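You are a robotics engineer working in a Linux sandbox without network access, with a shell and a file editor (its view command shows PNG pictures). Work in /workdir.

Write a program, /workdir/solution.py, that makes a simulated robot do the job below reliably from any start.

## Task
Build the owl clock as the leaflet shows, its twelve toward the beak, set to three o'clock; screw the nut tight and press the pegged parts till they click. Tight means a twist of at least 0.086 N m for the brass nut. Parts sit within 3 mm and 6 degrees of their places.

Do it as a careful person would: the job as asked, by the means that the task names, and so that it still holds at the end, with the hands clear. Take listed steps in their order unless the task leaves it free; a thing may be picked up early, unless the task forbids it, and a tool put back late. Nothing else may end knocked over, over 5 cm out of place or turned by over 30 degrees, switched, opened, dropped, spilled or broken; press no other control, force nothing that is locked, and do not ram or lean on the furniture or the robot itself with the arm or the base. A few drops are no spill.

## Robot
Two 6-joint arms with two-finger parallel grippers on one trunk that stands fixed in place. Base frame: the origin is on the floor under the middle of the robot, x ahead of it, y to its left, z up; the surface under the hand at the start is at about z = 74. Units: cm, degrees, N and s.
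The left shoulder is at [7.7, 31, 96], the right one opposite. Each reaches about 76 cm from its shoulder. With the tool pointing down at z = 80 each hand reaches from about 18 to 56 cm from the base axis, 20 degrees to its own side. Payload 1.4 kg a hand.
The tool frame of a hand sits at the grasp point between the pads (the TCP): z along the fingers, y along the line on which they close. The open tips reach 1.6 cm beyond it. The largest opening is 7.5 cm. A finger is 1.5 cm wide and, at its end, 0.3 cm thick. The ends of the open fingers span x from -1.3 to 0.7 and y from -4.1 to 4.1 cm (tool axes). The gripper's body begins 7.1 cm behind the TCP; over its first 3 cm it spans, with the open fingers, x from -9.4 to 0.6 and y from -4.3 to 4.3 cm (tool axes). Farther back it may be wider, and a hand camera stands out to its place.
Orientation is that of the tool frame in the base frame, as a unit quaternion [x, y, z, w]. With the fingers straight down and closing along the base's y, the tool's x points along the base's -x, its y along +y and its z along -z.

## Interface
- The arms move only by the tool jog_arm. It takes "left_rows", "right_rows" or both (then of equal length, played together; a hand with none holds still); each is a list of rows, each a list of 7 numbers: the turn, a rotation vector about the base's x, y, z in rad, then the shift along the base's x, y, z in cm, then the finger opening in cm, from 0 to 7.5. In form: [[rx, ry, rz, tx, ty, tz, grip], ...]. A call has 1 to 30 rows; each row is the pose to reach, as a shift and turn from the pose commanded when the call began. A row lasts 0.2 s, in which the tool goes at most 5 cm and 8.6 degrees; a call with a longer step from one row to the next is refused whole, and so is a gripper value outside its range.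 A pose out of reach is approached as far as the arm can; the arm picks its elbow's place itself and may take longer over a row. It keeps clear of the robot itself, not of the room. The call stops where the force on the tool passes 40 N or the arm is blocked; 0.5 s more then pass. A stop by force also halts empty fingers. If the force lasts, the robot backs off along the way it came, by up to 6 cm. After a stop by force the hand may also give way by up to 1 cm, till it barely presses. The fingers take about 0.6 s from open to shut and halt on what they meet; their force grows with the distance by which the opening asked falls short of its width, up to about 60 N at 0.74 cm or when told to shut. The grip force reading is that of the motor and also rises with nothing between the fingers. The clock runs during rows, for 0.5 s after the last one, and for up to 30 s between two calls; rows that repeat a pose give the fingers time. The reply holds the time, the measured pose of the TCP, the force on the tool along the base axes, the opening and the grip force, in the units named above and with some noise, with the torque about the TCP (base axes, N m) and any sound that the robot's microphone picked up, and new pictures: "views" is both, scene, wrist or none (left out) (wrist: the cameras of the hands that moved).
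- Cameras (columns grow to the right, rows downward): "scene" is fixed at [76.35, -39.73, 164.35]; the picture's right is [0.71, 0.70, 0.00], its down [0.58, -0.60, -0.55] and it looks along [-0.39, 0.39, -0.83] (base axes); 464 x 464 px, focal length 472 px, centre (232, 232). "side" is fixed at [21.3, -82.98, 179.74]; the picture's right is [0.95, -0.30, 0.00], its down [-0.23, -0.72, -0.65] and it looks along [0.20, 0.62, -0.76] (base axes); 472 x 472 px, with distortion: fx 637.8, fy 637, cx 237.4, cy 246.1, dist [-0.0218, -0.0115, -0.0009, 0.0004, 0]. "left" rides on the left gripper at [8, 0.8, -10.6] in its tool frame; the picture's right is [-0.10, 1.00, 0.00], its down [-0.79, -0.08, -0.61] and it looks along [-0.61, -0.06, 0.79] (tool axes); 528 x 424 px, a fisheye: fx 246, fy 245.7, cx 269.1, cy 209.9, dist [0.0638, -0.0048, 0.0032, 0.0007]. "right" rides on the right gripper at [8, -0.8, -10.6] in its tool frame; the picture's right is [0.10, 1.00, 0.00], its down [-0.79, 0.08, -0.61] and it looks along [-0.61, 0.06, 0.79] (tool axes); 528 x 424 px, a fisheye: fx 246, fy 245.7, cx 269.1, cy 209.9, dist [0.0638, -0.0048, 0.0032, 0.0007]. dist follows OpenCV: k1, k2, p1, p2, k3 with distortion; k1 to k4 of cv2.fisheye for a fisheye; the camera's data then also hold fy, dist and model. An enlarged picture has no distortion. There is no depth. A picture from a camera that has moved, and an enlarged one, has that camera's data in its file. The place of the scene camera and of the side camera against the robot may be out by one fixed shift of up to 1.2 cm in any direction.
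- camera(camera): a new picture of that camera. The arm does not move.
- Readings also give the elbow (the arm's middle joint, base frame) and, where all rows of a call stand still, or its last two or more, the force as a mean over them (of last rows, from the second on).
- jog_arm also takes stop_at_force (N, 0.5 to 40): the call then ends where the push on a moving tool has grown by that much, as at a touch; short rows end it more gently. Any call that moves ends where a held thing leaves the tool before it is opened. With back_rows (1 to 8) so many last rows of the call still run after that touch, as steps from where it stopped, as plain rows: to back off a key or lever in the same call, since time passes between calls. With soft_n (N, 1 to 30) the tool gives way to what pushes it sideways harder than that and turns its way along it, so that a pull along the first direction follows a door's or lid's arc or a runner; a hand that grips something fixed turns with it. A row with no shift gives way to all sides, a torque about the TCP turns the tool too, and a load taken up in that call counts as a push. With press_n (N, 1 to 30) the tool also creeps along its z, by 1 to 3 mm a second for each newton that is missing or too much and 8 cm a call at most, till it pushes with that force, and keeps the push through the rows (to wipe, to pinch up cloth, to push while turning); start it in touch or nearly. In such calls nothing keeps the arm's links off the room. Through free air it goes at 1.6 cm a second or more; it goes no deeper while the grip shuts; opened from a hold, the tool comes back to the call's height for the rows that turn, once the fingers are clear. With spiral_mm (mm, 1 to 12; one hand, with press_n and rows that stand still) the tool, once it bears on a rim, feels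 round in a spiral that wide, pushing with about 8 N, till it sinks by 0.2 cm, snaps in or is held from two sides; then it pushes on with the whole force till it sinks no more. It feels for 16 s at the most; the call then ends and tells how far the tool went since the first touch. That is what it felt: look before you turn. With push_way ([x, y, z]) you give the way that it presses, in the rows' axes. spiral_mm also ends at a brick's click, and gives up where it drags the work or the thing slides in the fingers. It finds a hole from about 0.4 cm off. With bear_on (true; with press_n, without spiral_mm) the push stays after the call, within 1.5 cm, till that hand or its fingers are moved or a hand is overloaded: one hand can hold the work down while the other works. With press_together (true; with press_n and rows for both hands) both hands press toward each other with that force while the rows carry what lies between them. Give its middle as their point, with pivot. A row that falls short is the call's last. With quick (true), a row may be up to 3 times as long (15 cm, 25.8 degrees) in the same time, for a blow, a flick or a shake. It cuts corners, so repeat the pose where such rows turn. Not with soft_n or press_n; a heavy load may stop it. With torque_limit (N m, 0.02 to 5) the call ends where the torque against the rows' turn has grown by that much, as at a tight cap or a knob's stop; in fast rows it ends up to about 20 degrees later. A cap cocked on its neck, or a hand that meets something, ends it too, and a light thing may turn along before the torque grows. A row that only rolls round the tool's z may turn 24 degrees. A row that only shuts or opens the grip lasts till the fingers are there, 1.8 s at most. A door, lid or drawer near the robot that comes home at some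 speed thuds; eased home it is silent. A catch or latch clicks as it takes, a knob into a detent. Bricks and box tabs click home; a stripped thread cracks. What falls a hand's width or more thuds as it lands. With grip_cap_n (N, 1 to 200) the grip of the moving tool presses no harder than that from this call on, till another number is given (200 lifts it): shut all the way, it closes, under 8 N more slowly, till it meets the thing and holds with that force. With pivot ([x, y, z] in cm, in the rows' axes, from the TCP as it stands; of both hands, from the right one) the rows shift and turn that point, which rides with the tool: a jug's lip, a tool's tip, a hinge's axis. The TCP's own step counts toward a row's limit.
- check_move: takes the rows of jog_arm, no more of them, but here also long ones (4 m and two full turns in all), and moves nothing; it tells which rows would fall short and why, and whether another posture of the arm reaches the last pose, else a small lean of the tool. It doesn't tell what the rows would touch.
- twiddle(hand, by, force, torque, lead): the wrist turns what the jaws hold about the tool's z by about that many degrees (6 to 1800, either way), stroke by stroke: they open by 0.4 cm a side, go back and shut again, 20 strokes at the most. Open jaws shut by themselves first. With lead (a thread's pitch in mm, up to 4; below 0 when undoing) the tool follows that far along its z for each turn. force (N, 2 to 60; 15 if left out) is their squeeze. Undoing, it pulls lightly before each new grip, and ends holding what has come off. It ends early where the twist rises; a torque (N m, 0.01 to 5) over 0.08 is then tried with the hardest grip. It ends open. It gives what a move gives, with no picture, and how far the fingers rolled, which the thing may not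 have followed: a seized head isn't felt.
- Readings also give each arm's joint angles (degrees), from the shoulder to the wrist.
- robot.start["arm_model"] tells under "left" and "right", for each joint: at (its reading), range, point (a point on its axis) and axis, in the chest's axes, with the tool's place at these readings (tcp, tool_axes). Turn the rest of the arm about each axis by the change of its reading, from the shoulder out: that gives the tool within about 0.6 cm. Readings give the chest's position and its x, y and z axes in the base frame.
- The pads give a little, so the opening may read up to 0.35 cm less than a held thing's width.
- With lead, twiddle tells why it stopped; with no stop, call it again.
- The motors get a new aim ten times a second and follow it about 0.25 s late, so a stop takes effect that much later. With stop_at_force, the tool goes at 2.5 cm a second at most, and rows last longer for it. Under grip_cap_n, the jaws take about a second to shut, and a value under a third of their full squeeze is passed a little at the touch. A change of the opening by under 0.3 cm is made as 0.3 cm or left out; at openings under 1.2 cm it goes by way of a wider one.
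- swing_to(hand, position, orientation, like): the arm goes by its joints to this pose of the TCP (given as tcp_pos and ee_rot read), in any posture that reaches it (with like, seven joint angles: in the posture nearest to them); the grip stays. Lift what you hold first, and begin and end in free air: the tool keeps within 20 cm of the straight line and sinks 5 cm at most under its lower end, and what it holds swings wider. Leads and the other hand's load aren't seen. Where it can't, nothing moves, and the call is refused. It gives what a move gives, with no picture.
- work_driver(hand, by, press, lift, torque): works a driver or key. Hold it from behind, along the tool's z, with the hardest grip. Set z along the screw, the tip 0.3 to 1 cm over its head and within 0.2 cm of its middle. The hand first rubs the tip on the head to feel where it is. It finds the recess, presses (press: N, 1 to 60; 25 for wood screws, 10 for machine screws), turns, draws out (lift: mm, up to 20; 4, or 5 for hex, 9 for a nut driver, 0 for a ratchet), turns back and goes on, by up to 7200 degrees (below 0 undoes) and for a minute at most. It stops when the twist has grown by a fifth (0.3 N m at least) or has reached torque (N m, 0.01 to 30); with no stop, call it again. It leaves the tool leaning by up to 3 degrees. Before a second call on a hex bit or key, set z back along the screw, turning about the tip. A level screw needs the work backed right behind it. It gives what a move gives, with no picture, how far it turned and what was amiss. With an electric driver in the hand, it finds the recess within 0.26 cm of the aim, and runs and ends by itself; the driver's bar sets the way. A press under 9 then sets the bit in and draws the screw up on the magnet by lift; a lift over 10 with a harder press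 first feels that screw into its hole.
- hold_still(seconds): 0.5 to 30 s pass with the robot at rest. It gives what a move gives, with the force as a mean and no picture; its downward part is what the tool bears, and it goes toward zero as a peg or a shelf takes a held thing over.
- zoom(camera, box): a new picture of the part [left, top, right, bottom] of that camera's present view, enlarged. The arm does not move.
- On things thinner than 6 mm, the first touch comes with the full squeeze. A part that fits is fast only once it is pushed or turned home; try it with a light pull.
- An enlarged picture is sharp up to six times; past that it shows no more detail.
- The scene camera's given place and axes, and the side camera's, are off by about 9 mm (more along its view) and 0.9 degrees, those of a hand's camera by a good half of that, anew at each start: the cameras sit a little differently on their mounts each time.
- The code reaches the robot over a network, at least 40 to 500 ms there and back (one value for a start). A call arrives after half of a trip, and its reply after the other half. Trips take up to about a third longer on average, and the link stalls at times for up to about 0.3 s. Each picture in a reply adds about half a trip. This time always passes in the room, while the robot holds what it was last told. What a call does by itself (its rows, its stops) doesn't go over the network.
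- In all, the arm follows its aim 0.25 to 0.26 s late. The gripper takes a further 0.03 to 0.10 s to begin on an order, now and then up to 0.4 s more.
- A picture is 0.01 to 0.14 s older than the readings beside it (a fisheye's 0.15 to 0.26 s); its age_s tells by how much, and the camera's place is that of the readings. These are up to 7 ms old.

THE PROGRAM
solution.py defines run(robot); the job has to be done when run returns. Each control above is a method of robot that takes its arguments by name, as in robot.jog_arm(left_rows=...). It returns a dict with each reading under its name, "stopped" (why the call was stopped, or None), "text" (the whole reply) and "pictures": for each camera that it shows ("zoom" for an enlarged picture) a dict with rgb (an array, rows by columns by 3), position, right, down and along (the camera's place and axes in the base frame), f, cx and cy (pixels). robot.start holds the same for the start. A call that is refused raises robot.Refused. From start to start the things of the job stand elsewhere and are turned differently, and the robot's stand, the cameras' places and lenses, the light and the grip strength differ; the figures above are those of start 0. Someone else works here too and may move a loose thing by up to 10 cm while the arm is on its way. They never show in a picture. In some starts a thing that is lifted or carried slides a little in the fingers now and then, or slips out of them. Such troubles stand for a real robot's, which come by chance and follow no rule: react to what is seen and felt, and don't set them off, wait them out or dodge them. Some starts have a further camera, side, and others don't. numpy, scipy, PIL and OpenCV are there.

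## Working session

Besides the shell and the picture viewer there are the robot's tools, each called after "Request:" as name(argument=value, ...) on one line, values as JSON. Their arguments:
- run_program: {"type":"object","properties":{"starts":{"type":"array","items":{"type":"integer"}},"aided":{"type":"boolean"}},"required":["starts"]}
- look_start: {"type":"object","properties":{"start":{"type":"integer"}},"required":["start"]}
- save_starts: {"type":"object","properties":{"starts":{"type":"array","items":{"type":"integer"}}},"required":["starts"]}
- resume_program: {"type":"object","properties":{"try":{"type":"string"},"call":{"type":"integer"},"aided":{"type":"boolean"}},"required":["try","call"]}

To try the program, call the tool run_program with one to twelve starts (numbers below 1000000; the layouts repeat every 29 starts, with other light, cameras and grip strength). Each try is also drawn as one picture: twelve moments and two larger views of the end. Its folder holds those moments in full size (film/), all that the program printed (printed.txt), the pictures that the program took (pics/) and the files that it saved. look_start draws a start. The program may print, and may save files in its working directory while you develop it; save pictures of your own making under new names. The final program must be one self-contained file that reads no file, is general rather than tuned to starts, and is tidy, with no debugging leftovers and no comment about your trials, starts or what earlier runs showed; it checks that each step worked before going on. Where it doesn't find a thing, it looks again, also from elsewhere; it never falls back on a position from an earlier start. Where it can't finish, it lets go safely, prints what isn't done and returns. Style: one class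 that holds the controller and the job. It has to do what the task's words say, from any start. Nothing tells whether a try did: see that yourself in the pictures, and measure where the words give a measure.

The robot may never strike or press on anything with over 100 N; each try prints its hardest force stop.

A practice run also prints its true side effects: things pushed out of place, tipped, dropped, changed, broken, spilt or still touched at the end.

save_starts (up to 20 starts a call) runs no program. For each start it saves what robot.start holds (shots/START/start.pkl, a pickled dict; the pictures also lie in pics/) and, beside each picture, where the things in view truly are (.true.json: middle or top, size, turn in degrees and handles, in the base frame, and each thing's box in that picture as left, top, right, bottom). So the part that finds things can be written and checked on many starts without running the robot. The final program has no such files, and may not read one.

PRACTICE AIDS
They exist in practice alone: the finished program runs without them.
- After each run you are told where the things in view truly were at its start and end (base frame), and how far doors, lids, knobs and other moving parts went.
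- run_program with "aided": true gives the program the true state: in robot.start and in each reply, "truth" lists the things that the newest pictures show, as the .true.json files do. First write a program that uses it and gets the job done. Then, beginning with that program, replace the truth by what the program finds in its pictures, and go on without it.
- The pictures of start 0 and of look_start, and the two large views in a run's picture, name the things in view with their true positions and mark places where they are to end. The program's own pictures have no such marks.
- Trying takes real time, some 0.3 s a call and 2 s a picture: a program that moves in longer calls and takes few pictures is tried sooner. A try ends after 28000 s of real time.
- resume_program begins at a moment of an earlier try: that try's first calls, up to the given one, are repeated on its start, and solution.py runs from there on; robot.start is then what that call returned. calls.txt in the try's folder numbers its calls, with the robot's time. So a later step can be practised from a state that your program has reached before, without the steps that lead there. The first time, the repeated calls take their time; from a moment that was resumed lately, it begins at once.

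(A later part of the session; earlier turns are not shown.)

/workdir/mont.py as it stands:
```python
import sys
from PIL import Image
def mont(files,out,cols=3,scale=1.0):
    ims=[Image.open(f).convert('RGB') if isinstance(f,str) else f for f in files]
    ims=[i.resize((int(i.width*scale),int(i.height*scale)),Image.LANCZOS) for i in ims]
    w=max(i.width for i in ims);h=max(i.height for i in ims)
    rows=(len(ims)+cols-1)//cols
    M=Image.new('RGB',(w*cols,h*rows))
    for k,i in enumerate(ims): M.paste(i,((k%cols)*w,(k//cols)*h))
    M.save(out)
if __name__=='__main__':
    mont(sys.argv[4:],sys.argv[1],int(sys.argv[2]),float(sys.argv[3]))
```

```bash
cd /workdir && cat devdrop.py devfall.py devsol.py && cat dev.py | head -150 && grep -l "left the fingers" runs/*/log.txt runs/*/printed.txt | xargs grep -H "left the fingers" | grep -v "03[258]_" | cut -c1-160
```

```text
import sys
sys.path.insert(0,'/workdir')
from dev import *
def run(robot):
    j=OwlClockBuilder(tap(robot));instrument(j);dropping(j,int(abs(robot.start['truth'][0]['centre'][0])*1000));j.build();final(j)
import sys
sys.path.insert(0,'/workdir')
from dev import *
def run(robot):
    j=OwlClockBuilder(tap(robot));instrument(j);j.survey();rng=np.random.default_rng(int(abs(robot.start['truth'][0]['centre'][0])*1000))
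    for kind in ('pupil','cap','pupil','cap'):
        job=next(s for s in j.steps if s.kind==kind);job.tried=[];job.drags=[];dropped=False
        for attempt in range(12):
            try:
                with going_on():
                    j.empty_hand();j.seek(kind,j.lost_at)
                    parts=j.named(kind);fallen_=[p for p in parts if p.kind in FALLEN]
                    log('STATE',[(p.kind,six(j.place(p))[[0,1,2,5]].tolist()) for p in parts],truths(j,kind))
                    if dropped and not fallen_:break
                    if fallen_:
                        p=j.plan(job,fallen_[0]);log('plan',p.part.kind,p.arm.hand,p.grasp.lean/DEG,p.cost,p.spot[:2,3])
                        if not np.isfinite(p.cost):j.drag(job,p.part);continue
                        job.tried.append((p.arm,p.grasp));j.pick(p.arm,p.part,p.grasp);j.lay_down(p.arm,p.spot);continue
                    p=min((j.plan(job,q) for q in parts),key=lambda p:p.cost);j.pick(p.arm,p.part,p.grasp);arm=p.arm
                    spots=j.free_spots(p.part,np.arange(0,360,30)*DEG);g=Record(tool=inverse(p.part.in_hand),width=p.part.width)
                    c=j.grasp_costs(arm,[g],spots,[j.relief(p.part,3.5)],1.1)[:,0]+abs(np.linalg.norm((spots-j.place(p.part))[:,:2,3],axis=1)-16)/5
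                    j.robot.drop=[1,rng.uniform(.7,.9),p.part.width];dropped=True
                    j.travel(arm,raised(spots[c.argmin()]@g.tool,5))
            except RuntimeError as e:print('GAVE UP',kind,e,truths(j,kind));break
    j.withdraw()
import sys
sys.path.insert(0,'/workdir')
from dev import *
def run(robot):
    j=OwlClockBuilder(tap(robot));instrument(j);j.build();final(j)
"""development wrapper: concatenates src/*.py, logs calls and fits"""
import re,glob,os,pickle,sys,time
import numpy as np
from PIL import Image
np.set_printoptions(precision=3,suppress=True,linewidth=170)
def source(): return ''.join(open(f).read() for f in sorted(glob.glob('/workdir/src/*.py')))
import linecache
_s=source();linecache.cache['owl']=(len(_s),None,_s.splitlines(True),'owl')
exec(compile(_s,'owl','exec'),globals())
NAMES={'owl wing':'wing','owl foot':'foot','owl beak':'beak','eye disc':'eye','owl pupil':'pupil','clock movement':'movement','clock face':'face','brass nut':'nut','centre cap':'cap','hour hand':'hour','minute hand':'minute','owl board':'board'}
MID=dict(wing=-.8,foot=-.35,beak=-.5,movement=.7,hour=1.38,minute=2.17,board=3.95)
def truepose(t):
    k=NAMES[t['name']];return flat(t['centre'][0],t['centre'][1],t['foot_top_z'][0],(t['yaw']-(90 if k=='hour' else 0))*DEG)@flat(0,-MID.get(k,0))
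def six(T): return np.r_[T[:3,3],turn_of(T)/DEG].round(2)
def drawfit(picture,fit,crop=True,size=400):
    im=picture['rgb'].copy();u=project(picture,apply(fit.pose,fit.edges.points));k=1.
    if crop and len(u):
        c=(u.max(0)+u.min(0))/2;s=max(40,np.ptp(u,axis=0).max()/2*1.25+10);k=size/(2*s)
        im=cv2.warpAffine(im,np.array([[k,0,-(c[0]-s)*k+(k-1)/2],[0,k,-(c[1]-s)*k+(k-1)/2]]),(size,size),flags=cv2.INTER_CUBIC);u=(u-c+s)*k
    for p,g in zip(u,fit.good):cv2.circle(im,(int(p[0]),int(p[1])),1,(0,255,0) if g else (255,0,255),-1)
    return im
class Tap:
    """counts calls; keeps last truth"""
    def __init__(s,r):s._r=r;s.start=r.start;s.Refused=r.Refused;s.n=0;s.truth=r.start.get('truth');s.log=[];s.drop=None
    def __getattr__(s,name):
        def f(**k):
            if name=='jog_arm' and s.drop:
                s.drop[0]-=1
                if s.drop[0]==0:
                    rows=k.get('left_rows') or k['right_rows'];i=int(s.drop[1]*(len(rows)-1));rows+=[list(rows[-1]) for _ in range(min(30-len(rows),max(0,i+8-len(rows))))]
                    for row in rows[i:i+4]:row[6]=min(7.5,s.drop[2]+1.5)
                    log('DROP at row',i,'of',len(rows));s.drop=None
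            r=getattr(s._r,name)(**k);s.n+=1
            if r.get('truth'):s.truth=r['truth']
            odd=[l for l in r.get('text','').splitlines() if not re.match(r'(time_s|(left|right)_[a-z_ ]+|stops so far|chest \w+):|(left|right) joints allow',l)]
            if name in('zoom','camera'):odd=[l for l in odd if 'heard' in l]
            if odd or r.get('stopped'):log('   ',name,r.get('stopped'),'|',' / '.join(odd)[:400])
            s.log.append((name,k,{a:b for a,b in r.items() if a!='pictures'}))
            return r
        return f
    def __getstate__(s):return {}
    def __setstate__(s,d):pass
BEST={};SCORES=[];FITS=[None];SAVE=[True];TAP=[None]
_fit=fit_edges
def fit_edges(picture,model,*a,**k):
    f=_fit(picture,model,*a,**k);FITS[0]=f;SCORES.append((round(float(f.score),2),int(f.count)))
    if SAVE[0] and TAP[0]:
        kind=next((n for n,m in MODELS.items() if m is model),'shaft' if model is SHAFT_ABOVE_FACE else next((n+'_seat' for n,m in MODELS.items() if m[0] is model[0]),'fingers'));os.makedirs('fits',exist_ok=True)
        name=f'fits/{TAP[0].n:04d}_{kind.replace(" ","-")}'
        if f.score>=BEST.get(name,0):
            BEST[name]=f.score;Image.fromarray(drawfit(picture,f)).save(name+'.jpg',quality=88)
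            if kind!='board' or f.score<.6:
                ok,png=cv2.imencode('.png',picture['rgb']);pickle.dump(({x:png if x=='rgb' else y for x,y in picture.items() if x!='smooth'},kind,(a[0],a[1],None,*a[3:]),k),open(name+'.pk2','wb'))
    return f
def tap(robot):TAP[0]=Tap(robot);return TAP[0]
def checkpoint(job,name):
    d={k:v for k,v in vars(job).items() if k not in('robot','reply')};pickle.dump((d,job.robot.start,job.robot.n),open(name+'.pkl','wb'));log('CHECKPOINT',name)
def restore(cls,robot,path):
    d,start,n=pickle.load(open(path,'rb'));job=cls.__new__(cls);vars(job).update(d);job.robot=tap(robot);job.reply=robot.start;job.robot.start=start;job.robot.n=n
    for t in job.things:t.model=SHAFT_ABOVE_FACE if t.kind=='movement' and job.named('face')[0].done else MODELS[t.kind]
    return job
def log(*a):
    with open('log.txt','a') as f:print(f'[{TAP[0].n if TAP[0] else 0}]',*[np.round(x,2) if isinstance(x,(np.ndarray,float,np.floating)) else x for x in a],file=f if TAP[0] else None)
def rel(j,kind):
    "true pose of the named things in the true board frame"
    T=[t for t in j.robot.truth or [] if t['name']=='owl board']
    if not T:return None
    B=inverse(truepose(T[0]));return [(six(B@truepose(t))[[0,1,2,5]].tolist(),t['tilt']) for t in j.robot.truth if NAMES.get(t['name'])==kind and np.linalg.norm((B@truepose(t))[:2,3])<13]
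def force(j,arm):return np.array(j.reply.get(arm.hand+'_mean force') or j.reply[arm.hand+'_contact_force'])
UNITS=np.array([1,1,1,DEG,DEG,DEG])
def note(*a):
    with open('notes.txt','a') as f:print(f'[{TAP[0].n if TAP[0] else 0}]',*[np.round(x,2) if isinstance(x,(np.ndarray,float,np.floating)) else x for x in a],file=f)

_print=print
def print(*a,**k):
    if 'file' not in k and TAP[0]:log('PRINT',*a);a=(f'[{TAP[0].n}]',)+a
    _print(*a,**k)
def instrument(j):
    "checkpoints and comparisons with the truth"
    C=OwlClockBuilder;install,survey=C.install,C.survey
    def s(j):
        survey(j);T=j.robot.start.get('truth')
        if T:
            out=[]
            for t in j.things:
                P=min((truepose(x) for x in T if NAMES.get(x['name'])==t.kind),key=lambda P:np.linalg.norm((P-j.place(t))[:2,3]),default=None)
                if P is not None:out.append(f"{t.kind}:{np.linalg.norm((P-j.place(t))[:2,3]):.1f}/{0 if t.kind in ROUND else wrap(yaw_of(P)-yaw_of(j.place(t)))/DEG:.0f}")
            log('SURVEY',*out)
        checkpoint(j,'survey')
    def i(j,job):
        n=next(k for k,x in enumerate(j.steps) if x is job)
        if job.part and job.part.done:return
        install(j,job);log('DONE',n,job.kind,rel(j,job.kind));checkpoint(j,f'step{n}')
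    C.install,C.survey=i,s
def truths(j,kind):
    j.robot.camera(camera='scene');return [(t['centre'],t['yaw'],t['tilt']) for t in j.robot.truth or [] if NAMES.get(t['name'])==kind]
def dropping(j,seed,which=range(15)):
    "lets each part fall once on its way to its peg; goes on with the next step where one is given up"
    C=OwlClockBuilder;thread_on,install,seek=C.thread_on,C.install,C.seek;rng=np.random.default_rng(seed);todo=set(which)
    def t(j,arm,job,turn):
        n=next(k for k,x in enumerate(j.steps) if x is job)
        if n in todo:todo.discard(n);j.robot.drop=[1 if rng.random()<.75 else 2,rng.uniform(.2,1),arm.holds.width]
        thread_on(j,arm,job,turn)
    def s(j,kind,near=None):
        if near is not None and j.missing(kind):log('TRUTH',kind,truths(j,kind),'near',near)
        seek(j,kind,near)
    def i(j,job):
        try:install(j,job)
        except RuntimeError as e:
            print('GAVE UP',job.kind,e,truths(j,job.kind))
            if job.top>6 or job.kind=='movement':raise
    C.thread_on,C.install,C.seek=t,i,s
def final(j):
    if j.robot.start.get('truth'):
        j.robot.camera(camera='scene');print('END',{k:[x[0][2:] for x in rel(j,k) or []] for k in LOOKS})
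runs/025_start1/log.txt:[762] PRINT Trying again: the nut has left the fingers.
runs/025_start3/log.txt:[578] PRINT Trying again: the movement has left the fingers.
runs/025_start6/log.txt:[812] PRINT Trying again: the nut has left the fingers.
runs/030_start11/log.txt:[566] PRINT Setback: the nut has left the fingers.
runs/030_start5/log.txt:[140] PRINT Setback: the wing has left the fingers.
runs/030_start5/log.txt:[568] PRINT Setback: the face has left the fingers.
runs/034_start33/log.txt:[164] PRINT Setback: the wing has left the fingers.
runs/034_start41/log.txt:[162] PRINT Setback: the wing has left the fingers.
runs/036_start30/log.txt:[517] PRINT Setback: the face has left the fingers.
runs/036_start35/log.txt:[652] PRINT Setback: the movement has left the fingers.
runs/036_start37/log.txt:[163] PRINT Setback: the wing has left the fingers.
runs/025_start1/printed.txt:[762] Trying again: the nut has left the fingers.
runs/025_start3/printed.txt:[578] Trying again: the movement has left the fingers.
runs/025_start6/printed.txt:[812] Trying again: the nut has left the fingers.
runs/030_start11/printed.txt:[566] Setback: the nut has left the fingers.
runs/030_start5/printed.txt:[140] Setback: the wing has left the fingers.
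runs/030_start5/printed.txt:[568] Setback: the face has left the fingers.
runs/034_start33/printed.txt:[164] Setback: the wing has left the fingers.
runs/034_start41/printed.txt:[162] Setback: the wing has left the fingers.
runs/036_start30/printed.txt:[517] Setback: the face has left the fingers.
runs/036_start35/printed.txt:[652] Setback: the movement has left the fingers.
runs/036_start37/printed.txt:[163] Setback: the wing has left the fingers.
```

```bash
cd /workdir && cat lg.py t23.py; for d in runs/038_start*; do echo == $d; grep -E "TRUTH (wing|movement|face|nut|hour|minute|cap)|GAVE UP|DONE (0|1|9|10|11|12|13|14) " $d/log.txt | cut -c1-230 | awk '!s[$2 $3 $4 $5 $6]++' ; done
```

```text
import sys,re
d,a,b=sys.argv[1],int(sys.argv[2]),int(sys.argv[3]);pat=sys.argv[4] if len(sys.argv)>4 else '.'
last=None
for l in open(f'runs/{d}/log.txt'):
    m=re.match(r'\[(\d+)\]',l)
    if m and a<=int(m[1])<=b and re.search(pat,l):
        s=re.sub(r'; the commanded pose.*','',re.sub(r' +',' ',l.strip())).replace('[ ','[').replace('hand out of reach, approached as far as the arm can','OOR')
        s=re.sub(r'\[\(\[.*','',s) if ' seat ' not in s else re.sub(r'\[\(\[.*\), \(','(',s)
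        key=re.sub(r'[\d.-]+','',s)
        if key!=last or 'jog_arm' not in s:print(s[:170])
        last=key
from dev import *
import sys
# refit stored fallen-cap pictures with every hypothesis, from the level guess of the stored fit
for f in sys.argv[1:]:
    pic,kind,args,k=pickle.load(open(f,'rb'));pic['rgb']=cv2.imdecode(pic['rgb'],1);pic['smooth']=cv2.GaussianBlur(pic['rgb'].astype('f4'),(0,0),.7)
    cam=OwlClockBuilder.camera_reading(pic);P=cam@args[0];eye=cam[:3,3];mid=apply(P,MODELS[kind][0].middle)
    class J(OwlClockBuilder):
        def __init__(s):pass
        def camera(s,arm):return cam
        def hand_screens(s,arm):return []
    j=J();blob=Record(middle=np.r_[sighted(eye,mid,TABLE+.5-(mid[2]-TABLE))[:2],TABLE+.5]);blob.middle=eye+(mid-eye)*(eye[2]-74.5)/(eye[2]-mid[2])
    own=own_kind(kind);out=[]
    for kd in [own]+[x for x in FALLEN if own_kind(x)==own]:
        for z,l in ((74,True),(74.5,False)):
            r=j.fit_kind(None,pic,blob,kd,z,l,2.4);out.append((round(r.merit,2),round(r.score,2),kd,l,six(r.place)[[2,5]].tolist()))
    print(f[5:],sorted(out)[::-1][:3])
== runs/038_start43
[112] TRUTH wing [([35.0, 1.4, 76.4], -93.0, 10), ([58.1, -12.7, 74.4], -177.0, 0)] near [36.17  1.15 77.03]
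[149] DONE 0 wing [([8.8, 0.75, 1.2, 0.0], 0)]
[187] TRUTH wing [([34.9, 1.2, 75.7], -90.0, 0), ([44.1, 2.3, 75.7], 135.0, 0)] near [35.68 18.72 77.8 ]
[225] DONE 1 wing [([8.8, 0.75, 1.2, 0.0], 0), ([-8.8, 0.75, 1.2, 0.0], 0)]
[383] PRINT GAVE UP foot the foot cannot be put in its place [([21.7, 18.5, 74.5], 108.0, 0), ([26.5, 6.6, 75.7], -89.0, 0)]
[711] PRINT GAVE UP beak the beak cannot be put in its place [([35.7, -3.8, 75.4], 166.0, 90)]
[1038] TRUTH movement [([37.2, 25.1, 77.1], -84.0, 14)] near [35.27  9.57 77.98]
[1142] PRINT GAVE UP movement the movement cannot be put in its place [([37.2, 25.1, 77.1], -84.0, 14)]
== runs/038_start60
[110] TRUTH wing [([39.4, -5.1, 74.4], 100.0, 180), ([45.0, -19.6, 74.4], 26.0, 0)] near [40.88  2.3  78.19]
[243] PRINT GAVE UP wing the wing does not go home [([40.5, 2.0, 75.7], 90.0, 180), ([45.0, -19.6, 74.4], 26.0, 0)]
[261] TRUTH wing [([40.7, 18.6, 76.3], 86.0, 160), ([45.0, -19.6, 74.4], 26.0, 0)] near [40.81 19.87 77.71]
[549] PRINT GAVE UP foot the foot does not go home [([25.6, -7.4, 74.5], -96.0, 0), ([32.1, 7.5, 75.6], 90.0, 180)]
[1049] PRINT GAVE UP beak the beak cannot be put in its place [([41.0, 4.2, 75.9], -170.0, 90)]
[1421] TRUTH movement [([38.2, 28.8, 76.6], -36.0, 0)] near [40.28 11.1  77.89]
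[1451] DONE 9 movement [([0.06, -0.05, 1.2, 0.0], 0)]
[1462] TRUTH face [([42.8, 11.0, 79.6], -115.0, 40)] near [40.2  11.09 82.6 ]
[1512] PRINT GAVE UP face no face is to be seen [([42.8, 11.0, 79.6], -117.0, 39)]
== runs/038_start62
[140] TRUTH wing [([67.9, -27.7, 74.4], 27.0, 0), ([54.3, -8.2, 75.2], 0.0, 9)] near [59.75  2.45 78.24]
[187] DONE 0 wing [([8.76, 0.62, 1.2, 0.0], 0)]
[234] TRUTH wing [([44.5, 6.8, 76.2], -30.0, 19), ([59.9, 1.7, 75.7], -21.0, 0)] near [42.78  9.02 77.37]
[270] DONE 1 wing [([-8.84, 0.71, 1.2, 0.0], 0), ([8.76, 0.62, 1.2, 0.0], 0)]
[467] PRINT GAVE UP foot the foot does not go home [([45.5, -1.6, 75.7], 157.0, 180), ([51.8, -4.1, 75.7], -21.0, 0)]
[737] PRINT GAVE UP beak the beak cannot be put in its place [([54.8, 10.7, 75.9], 33.0, 90)]
[977] PRINT GAVE UP pupil the owl board is not to be seen [([61.4, -13.6, 74.7], 146.0, 0), ([41.8, 4.3, 77.1], 141.0, 2)]
[1116] TRUTH movement [([49.2, 34.2, 76.6], 87.0, 0)] near [42.36 -0.   77.95]
[1153] PRINT GAVE UP movement the owl board is not to be seen [([45.8, 22.4, 95.7], 70.0, 25)]
== runs/038_start67
[145] TRUTH wing [([37.3, 0.3, 75.7], -87.0, 0), ([69.5, -23.6, 74.4], 156.0, 0)] near [38.79 -2.08 76.53]
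[179] DONE 0 wing [([8.8, 0.68, 1.2, 0.0], 0)]
[226] TRUTH wing [([37.6, -2.1, 75.7], -87.0, 0), ([37.0, 11.1, 76.1], -124.0, 8)] near [37.61 15.26 77.76]
[260] DONE 1 wing [([8.8, 0.68, 1.2, 0.0], 0), ([-8.82, 0.71, 1.2, 0.0], 0)]
[371] PRINT GAVE UP foot no foot is to be seen [([28.9, 2.8, 75.7], -87.0, 0), ([23.5, 13.1, 74.4], -54.0, 180)]
[727] PRINT GAVE UP beak the beak cannot be put in its place [([44.3, 8.8, 75.9], -139.0, 90)]
[1202] TRUTH movement [([38.3, 6.8, 78.2], -87.0, 7)] near [37.86  6.7  77.59]
[1237] DONE 9 movement [([0.03, -0.06, 1.2, 0.0], 0)]
[1251] TRUTH face [([46.0, 55.8, 74.7], 64.0, 0)] near [50.09 49.01 81.97]
[1280] DONE 10 face [([0.1, 0.04, 2.8, 1.0], 0)]
[1293] TRUTH nut [([37.8, 36.1, 75.1], 40.0, 40)] near [37.62  6.76 82.19]
[1341] PRINT GAVE UP nut no nut is to be seen [([37.8, 36.1, 75.1], 40.0, 40)]
```

```bash
cd /workdir && python lg.py 038_start60 1455 1480 | head -20; python lg.py 038_start67 1288 1305 | head; python lg.py 038_start43 1036 1075 | head -24; ls runs/038_start60/pics | tail -60 | head -16; ls runs/038_start60/*.pkl; tail -5 runs/038_start60/calls.txt
```

```text
[1456] gripping at [0.14 -0.16 0.11 0.31 0.15 -0.43]
[1458] gap 0.61 0.6 -0.12
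[1460] lifted [0.01 0.07 0.18 0.29 0.11 0.35] [0. 0.08 0.16 0.46 0.26 0.3 ] [(0.98, 278)]
[1460] DROP at row 17 of 25
[1461] PRINT Setback: the face has left the fingers.
[1462] TRUTH face 
[1465] blob [45.92 8.75] 43.0 True face 0.08 True [75.2] [46.92 8.26 75.25 -0.5 0.69 -174.65]
[1468] blob [48.65 8.49] 47.3 True face 0.08 True [75.2] [46.12 6.69 75.26 0.11 -0.36 173.58]
[1289] gap 2.24 2.4 0.11
[1291] lifted [-0.1 -0.06 0.12 -0.06 0.04 -0.01] [-0.11 -0.06 0.14 -0.23 0.35 -0.01] [(0.89, 96)]
[1291] DROP at row 8 of 22
[1292] PRINT Setback: the nut has left the fingers.
[1293] TRUTH nut 
[1303] surprise board 332.01 0.57 68 [-1.08 -0.04 0.15 0.18 -0.28 -1.75]
[1036] lifted [0. -0.08 0.14 -0.11 -0.28 -0.07] [0.02 -0.08 0.14 -0.52 -0.24 0.01] [(0.88, 183)]
[1036] DROP at row 14 of 23
[1037] PRINT Setback: the movement has left the fingers.
[1038] TRUTH movement 
[1041] blob [37.31 24.41] 36.3 True movement 0.93 False [74.] [36.88 24.26 74.6 -10.46 -11.29 -84.27]
[1041] tab [2. 1.26 1.36 3.32]
[1041] plan movement left 0.0 1.75 [36.89 24.27 -173.46] False
[1043] PRINT Setback: the movement is not where it was.
[1044] TRUTH movement 
[1047] blob [37.34 24.39] 38.0 True movement 0.87 False [74.] [36.81 24.3 74.71 -10.29 -10.86 -84.18]
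[1047] tab [3.96 1.64 1.45 6.85]
[1047] plan movement left 16.0 2.71 [36.81 24.3 -173.4 ] False
[1049] PRINT Setback: the movement is not where it was.
[1050] TRUTH movement 
[1053] blob [37.42 24.37] 40.9 True movement 0.91 False [74.] [36.8 24.31 74.67 -10.27 -10.77 -84.19]
[1053] tab [4.48 1.73 1.46 7.44]
[1053] plan movement left 8.0 3.09 [36.79 24.31 -173.42] False
[1055] PRINT Setback: the movement is not where it was.
[1056] TRUTH movement 
[1059] blob [37.42 24.36] 41.3 True movement 0.86 False [74.] [36.82 24.29 74.71 -10.26 -10.87 -84.13]
[1059] tab [4.12 1.72 1.57 8.88]
[1059] plan movement left 0.0 3.25 [36.82 24.29 -173.35] False
[1061] PRINT Setback: the movement is not where it was.
[1062] TRUTH movement 
953_right.json
953_right.png
954_zoom.json
954_zoom.png
956_right.json
956_right.png
957_zoom.json
957_zoom.png
961_left.json
961_left.png
962_zoom.json
962_zoom.png
964_left.json
964_left.png
965_zoom.json
965_zoom.png
runs/038_start60/step5.pkl
runs/038_start60/step6.pkl
runs/038_start60/step7.pkl
runs/038_start60/step8.pkl
runs/038_start60/step9.pkl
runs/038_start60/survey.pkl
1510 3482.9 s camera
1511 3484.2 s zoom
1512 3487.3 s camera
1513 3492.4 s jog_arm
1514 3492.8 s camera
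```

```bash
cd /workdir && cat pc.py | head -20; ls runs/038_start60/pics/*.png | sed 's/.*pics.//' | sort -n | tail -42 | tr '\n' ' '; echo; ls runs/038_start67/pics/*.png | sed 's/.*pics.//' | sort -n | tail -36 | tr '\n' ' '; sed -n '1461,1472p' runs/038_start60/calls.txt
```

```text
"pc.py run : list pictures with camera places"
import sys,glob,json,numpy as np
d,a,b=sys.argv[1],int(sys.argv[2]),int(sys.argv[3])
for f in sorted(glob.glob(f'runs/{d}/pics/*.json'),key=lambda f:int(f.split('/')[-1].split('_')[0])):
    n=f.split('/')[-1][:-5]
    if a<=int(n.split('_')[0])<=b:
        j=json.load(open(f));print(n,np.round(j['position'],1).tolist(),round(j['along'][2],2),end=' | ')
1490_zoom.png 1493_zoom.png 1495_zoom.png 1497_left.png 1498_zoom.png 1500_left.png 1501_zoom.png 1512_left.png 1513_zoom.png 1515_zoom.png 1517_zoom.png 1520_zoom.png 1522_zoom.png 1524_scene.png 1526_left.png 1527_zoom.png 1529_left.png 1530_zoom.png 1532_left.png 1534_left.png 1536_left.png 1538_left.png 1540_left.png 1544_right.png 1546_right.png 1548_right.png 1550_right.png 1552_right.png 1553_zoom.png 1555_right.png 1556_zoom.png 1557_zoom.png 1559_right.png 1561_right.png 1565_left.png 1567_left.png 1568_zoom.png 1570_left.png 1572_left.png 1573_zoom.png 1574_scene.png 1576_scene.png 
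1329_zoom.png 1332_zoom.png 1333_left.png 1336_left.png 1337_zoom.png 1340_zoom.png 1342_zoom.png 1346_zoom.png 1348_zoom.png 1350_scene.png 1352_left.png 1354_left.png 1356_left.png 1358_left.png 1360_left.png 1362_left.png 1364_left.png 1368_right.png 1370_right.png 1372_right.png 1374_right.png 1376_right.png 1378_right.png 1380_right.png 1382_right.png 1383_zoom.png 1387_left.png 1388_zoom.png 1390_left.png 1392_left.png 1393_zoom.png 1395_left.png 1396_zoom.png 1397_zoom.png 1398_scene.png 1400_scene.png 1461 3366.3 s jog_arm
1462 3366.8 s camera
1463 3370.1 s jog_arm
1464 3370.5 s camera
1465 3371.7 s zoom
1466 3377.4 s jog_arm
1467 3377.8 s camera
1468 3379.1 s zoom
1469 3385.2 s jog_arm
1470 3385.5 s camera
1471 3390.0 s jog_arm
1472 3390.4 s camera
```

```bash
cd /workdir && python mont.py tmp/m.png 3 0.9 runs/038_start60/pics/{1526_left,1529_left,1532_left}.png runs/038_start67/pics/{1352_left,1354_left,1356_left}.png
```

```text
(no output)
```

View /workdir/tmp/m.png

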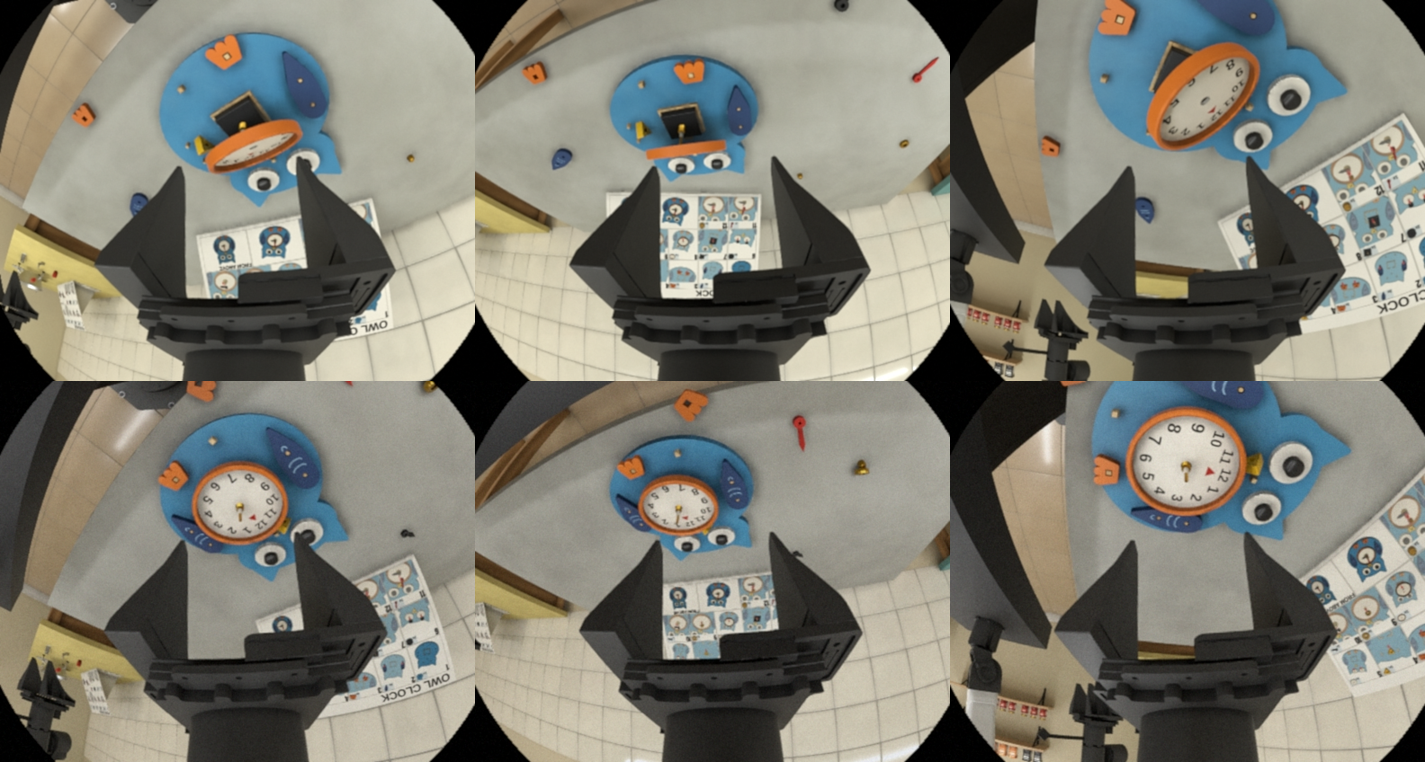

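```bash
cd /workdir && grep -n "pupil" runs/038_start62/log.txt | head -8 | cut -c1-200; python lg.py 038_start62 860 935 | head -40
```

```text
4:[32] blob [ 40.99 -25.53] 6.0 False pupil 0.96 True [74.] [ 41.25 -25.53  73.85   0.07   0.14  -0.  ]
10:[38] blob [ 60.69 -13.46] 7.0 False pupil 1.0 True [74.] [ 61.22 -13.27  73.76   0.01   0.23  -0.  ]
21:[79] SURVEY board:0.7/-0 beak:0.5/0 foot:0.4/-0 pupil:0.5/0 eye:0.5/0 wing:0.5/0 foot:0.4/-0 eye:0.3/0 pupil:0.4/0 wing:0.5/-0 hour:0.7/-1 nut:0.7/0 movement:0.8/0 cap:0.7/0 face:0.7/0 minute:0.6/0
361:[889] plan pupil right 0.0 6.79 [ 41.04 -25.58  -0.  ] [ 38. -16.   0.]
365:[908] plan pupil left 24.0 3.61 [ 37.92 -16.    -0.17] False
371:[924] PRINT Setback: the pupil has left the fingers.
372:[925] TRUTH pupil [([61.4, -13.6, 74.7], 146.0, 0), ([59.3, 14.4, 76.8], 108.0, 0)] near [58.51 14.44 77.49]
373:[928] blob [60.05 14.16] 5.9 True pupil 0.9 True [76.1] [58.66 14.6  76.09 -0.03  0.01  0.  ]
[861] blob [52. 14.37] 23.7 True eye 0.72 False [75.2] [50.45 15.42 76.5 11.9 -14.83 0. ]
[861] plan eye left 8.0 0.09 [50.42 15.44 -1.56] False
[864] surprise eye 61.77 0.68 143 [-0.14 -0.28 -0.19 3.12 -1.01 -0.12]
[866] surprise eye 68.57 1.0 218 [0.25 -0.11 -0.29 3.75 4.62 -0.41]
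[866] surprise eye 54.51 1.0 218 [0.25 -0.11 -0.29 3.75 4.62 -0.41]
[870] gripping at [-0.08 -0.17 -0.05 1.43 0.52 -0.07]
[872] gap 5.13 5.2 0.15
[874] SLID eye [0.65 0.1 -0.29 1.86 -6.36 -0.02] 0.68 0.97
[874] lifted [0.31 0.04 0. 3.85 6.04 0.18] [0.31 0.04 0. 3.85 6.04 0.18] [(0.37, 39)]
[882] dip eye 0 1 [-0.05 0.01] 0 0.57
[883] slid [-0.02 -0.07 -0.13]
[885] on peg? eye (0.83, 243) 0.03 1.54 1.05
[889] seat eye 1.0 [0.01 0.03 -0.06 -0.01 -0.11 -0. ] 0.16 ([3.65, 11.46, 1.2, 142.0], 0)]
[889] DONE 6 eye 
[889] CHECKPOINT step6
[889] plan pupil right 0.0 6.79 [41.04 -25.58 -0. ] [38. -16. 0.]
[897] gripping at [0.13 -0.02 0.19 0.1 0.02 -0.24]
[899] gap 2.27 2.39 -0.1
[901] lifted [0.1 0. 0.2 0.03 -0.04 -0.23] [0.11 0. 0.18 0.02 0.68 -0.23] [(1.0, 48)]
[908] plan pupil left 24.0 3.61 [37.92 -16. -0.17] False
[916] gripping at [0.06 -0.08 -0.04 0.01 -0. 0.05]
[918] gap 2.29 2.39 -0.12
[920] lifted [0.04 -0.08 0.08 -0.1 -0.08 0.01] [0.05 -0.09 0.07 0.25 0.24 0.01] [(0.96, 49)]
[923] DROP at row 11 of 19
[924] jog_arm None | heard: snap
[924] PRINT Setback: the pupil has left the fingers.
[925] TRUTH pupil 
[928] blob [60.05 14.16] 5.9 True pupil 0.9 True [76.1] [58.66 14.6 76.09 -0.03 0.01 0. ]
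[928] plan pupil left 24.0 5.11 [58.65 14.6 0. ] False
[935] gripping at [-0.16 -0.04 0.07 0.08 -0.2 -0.1 ]
```

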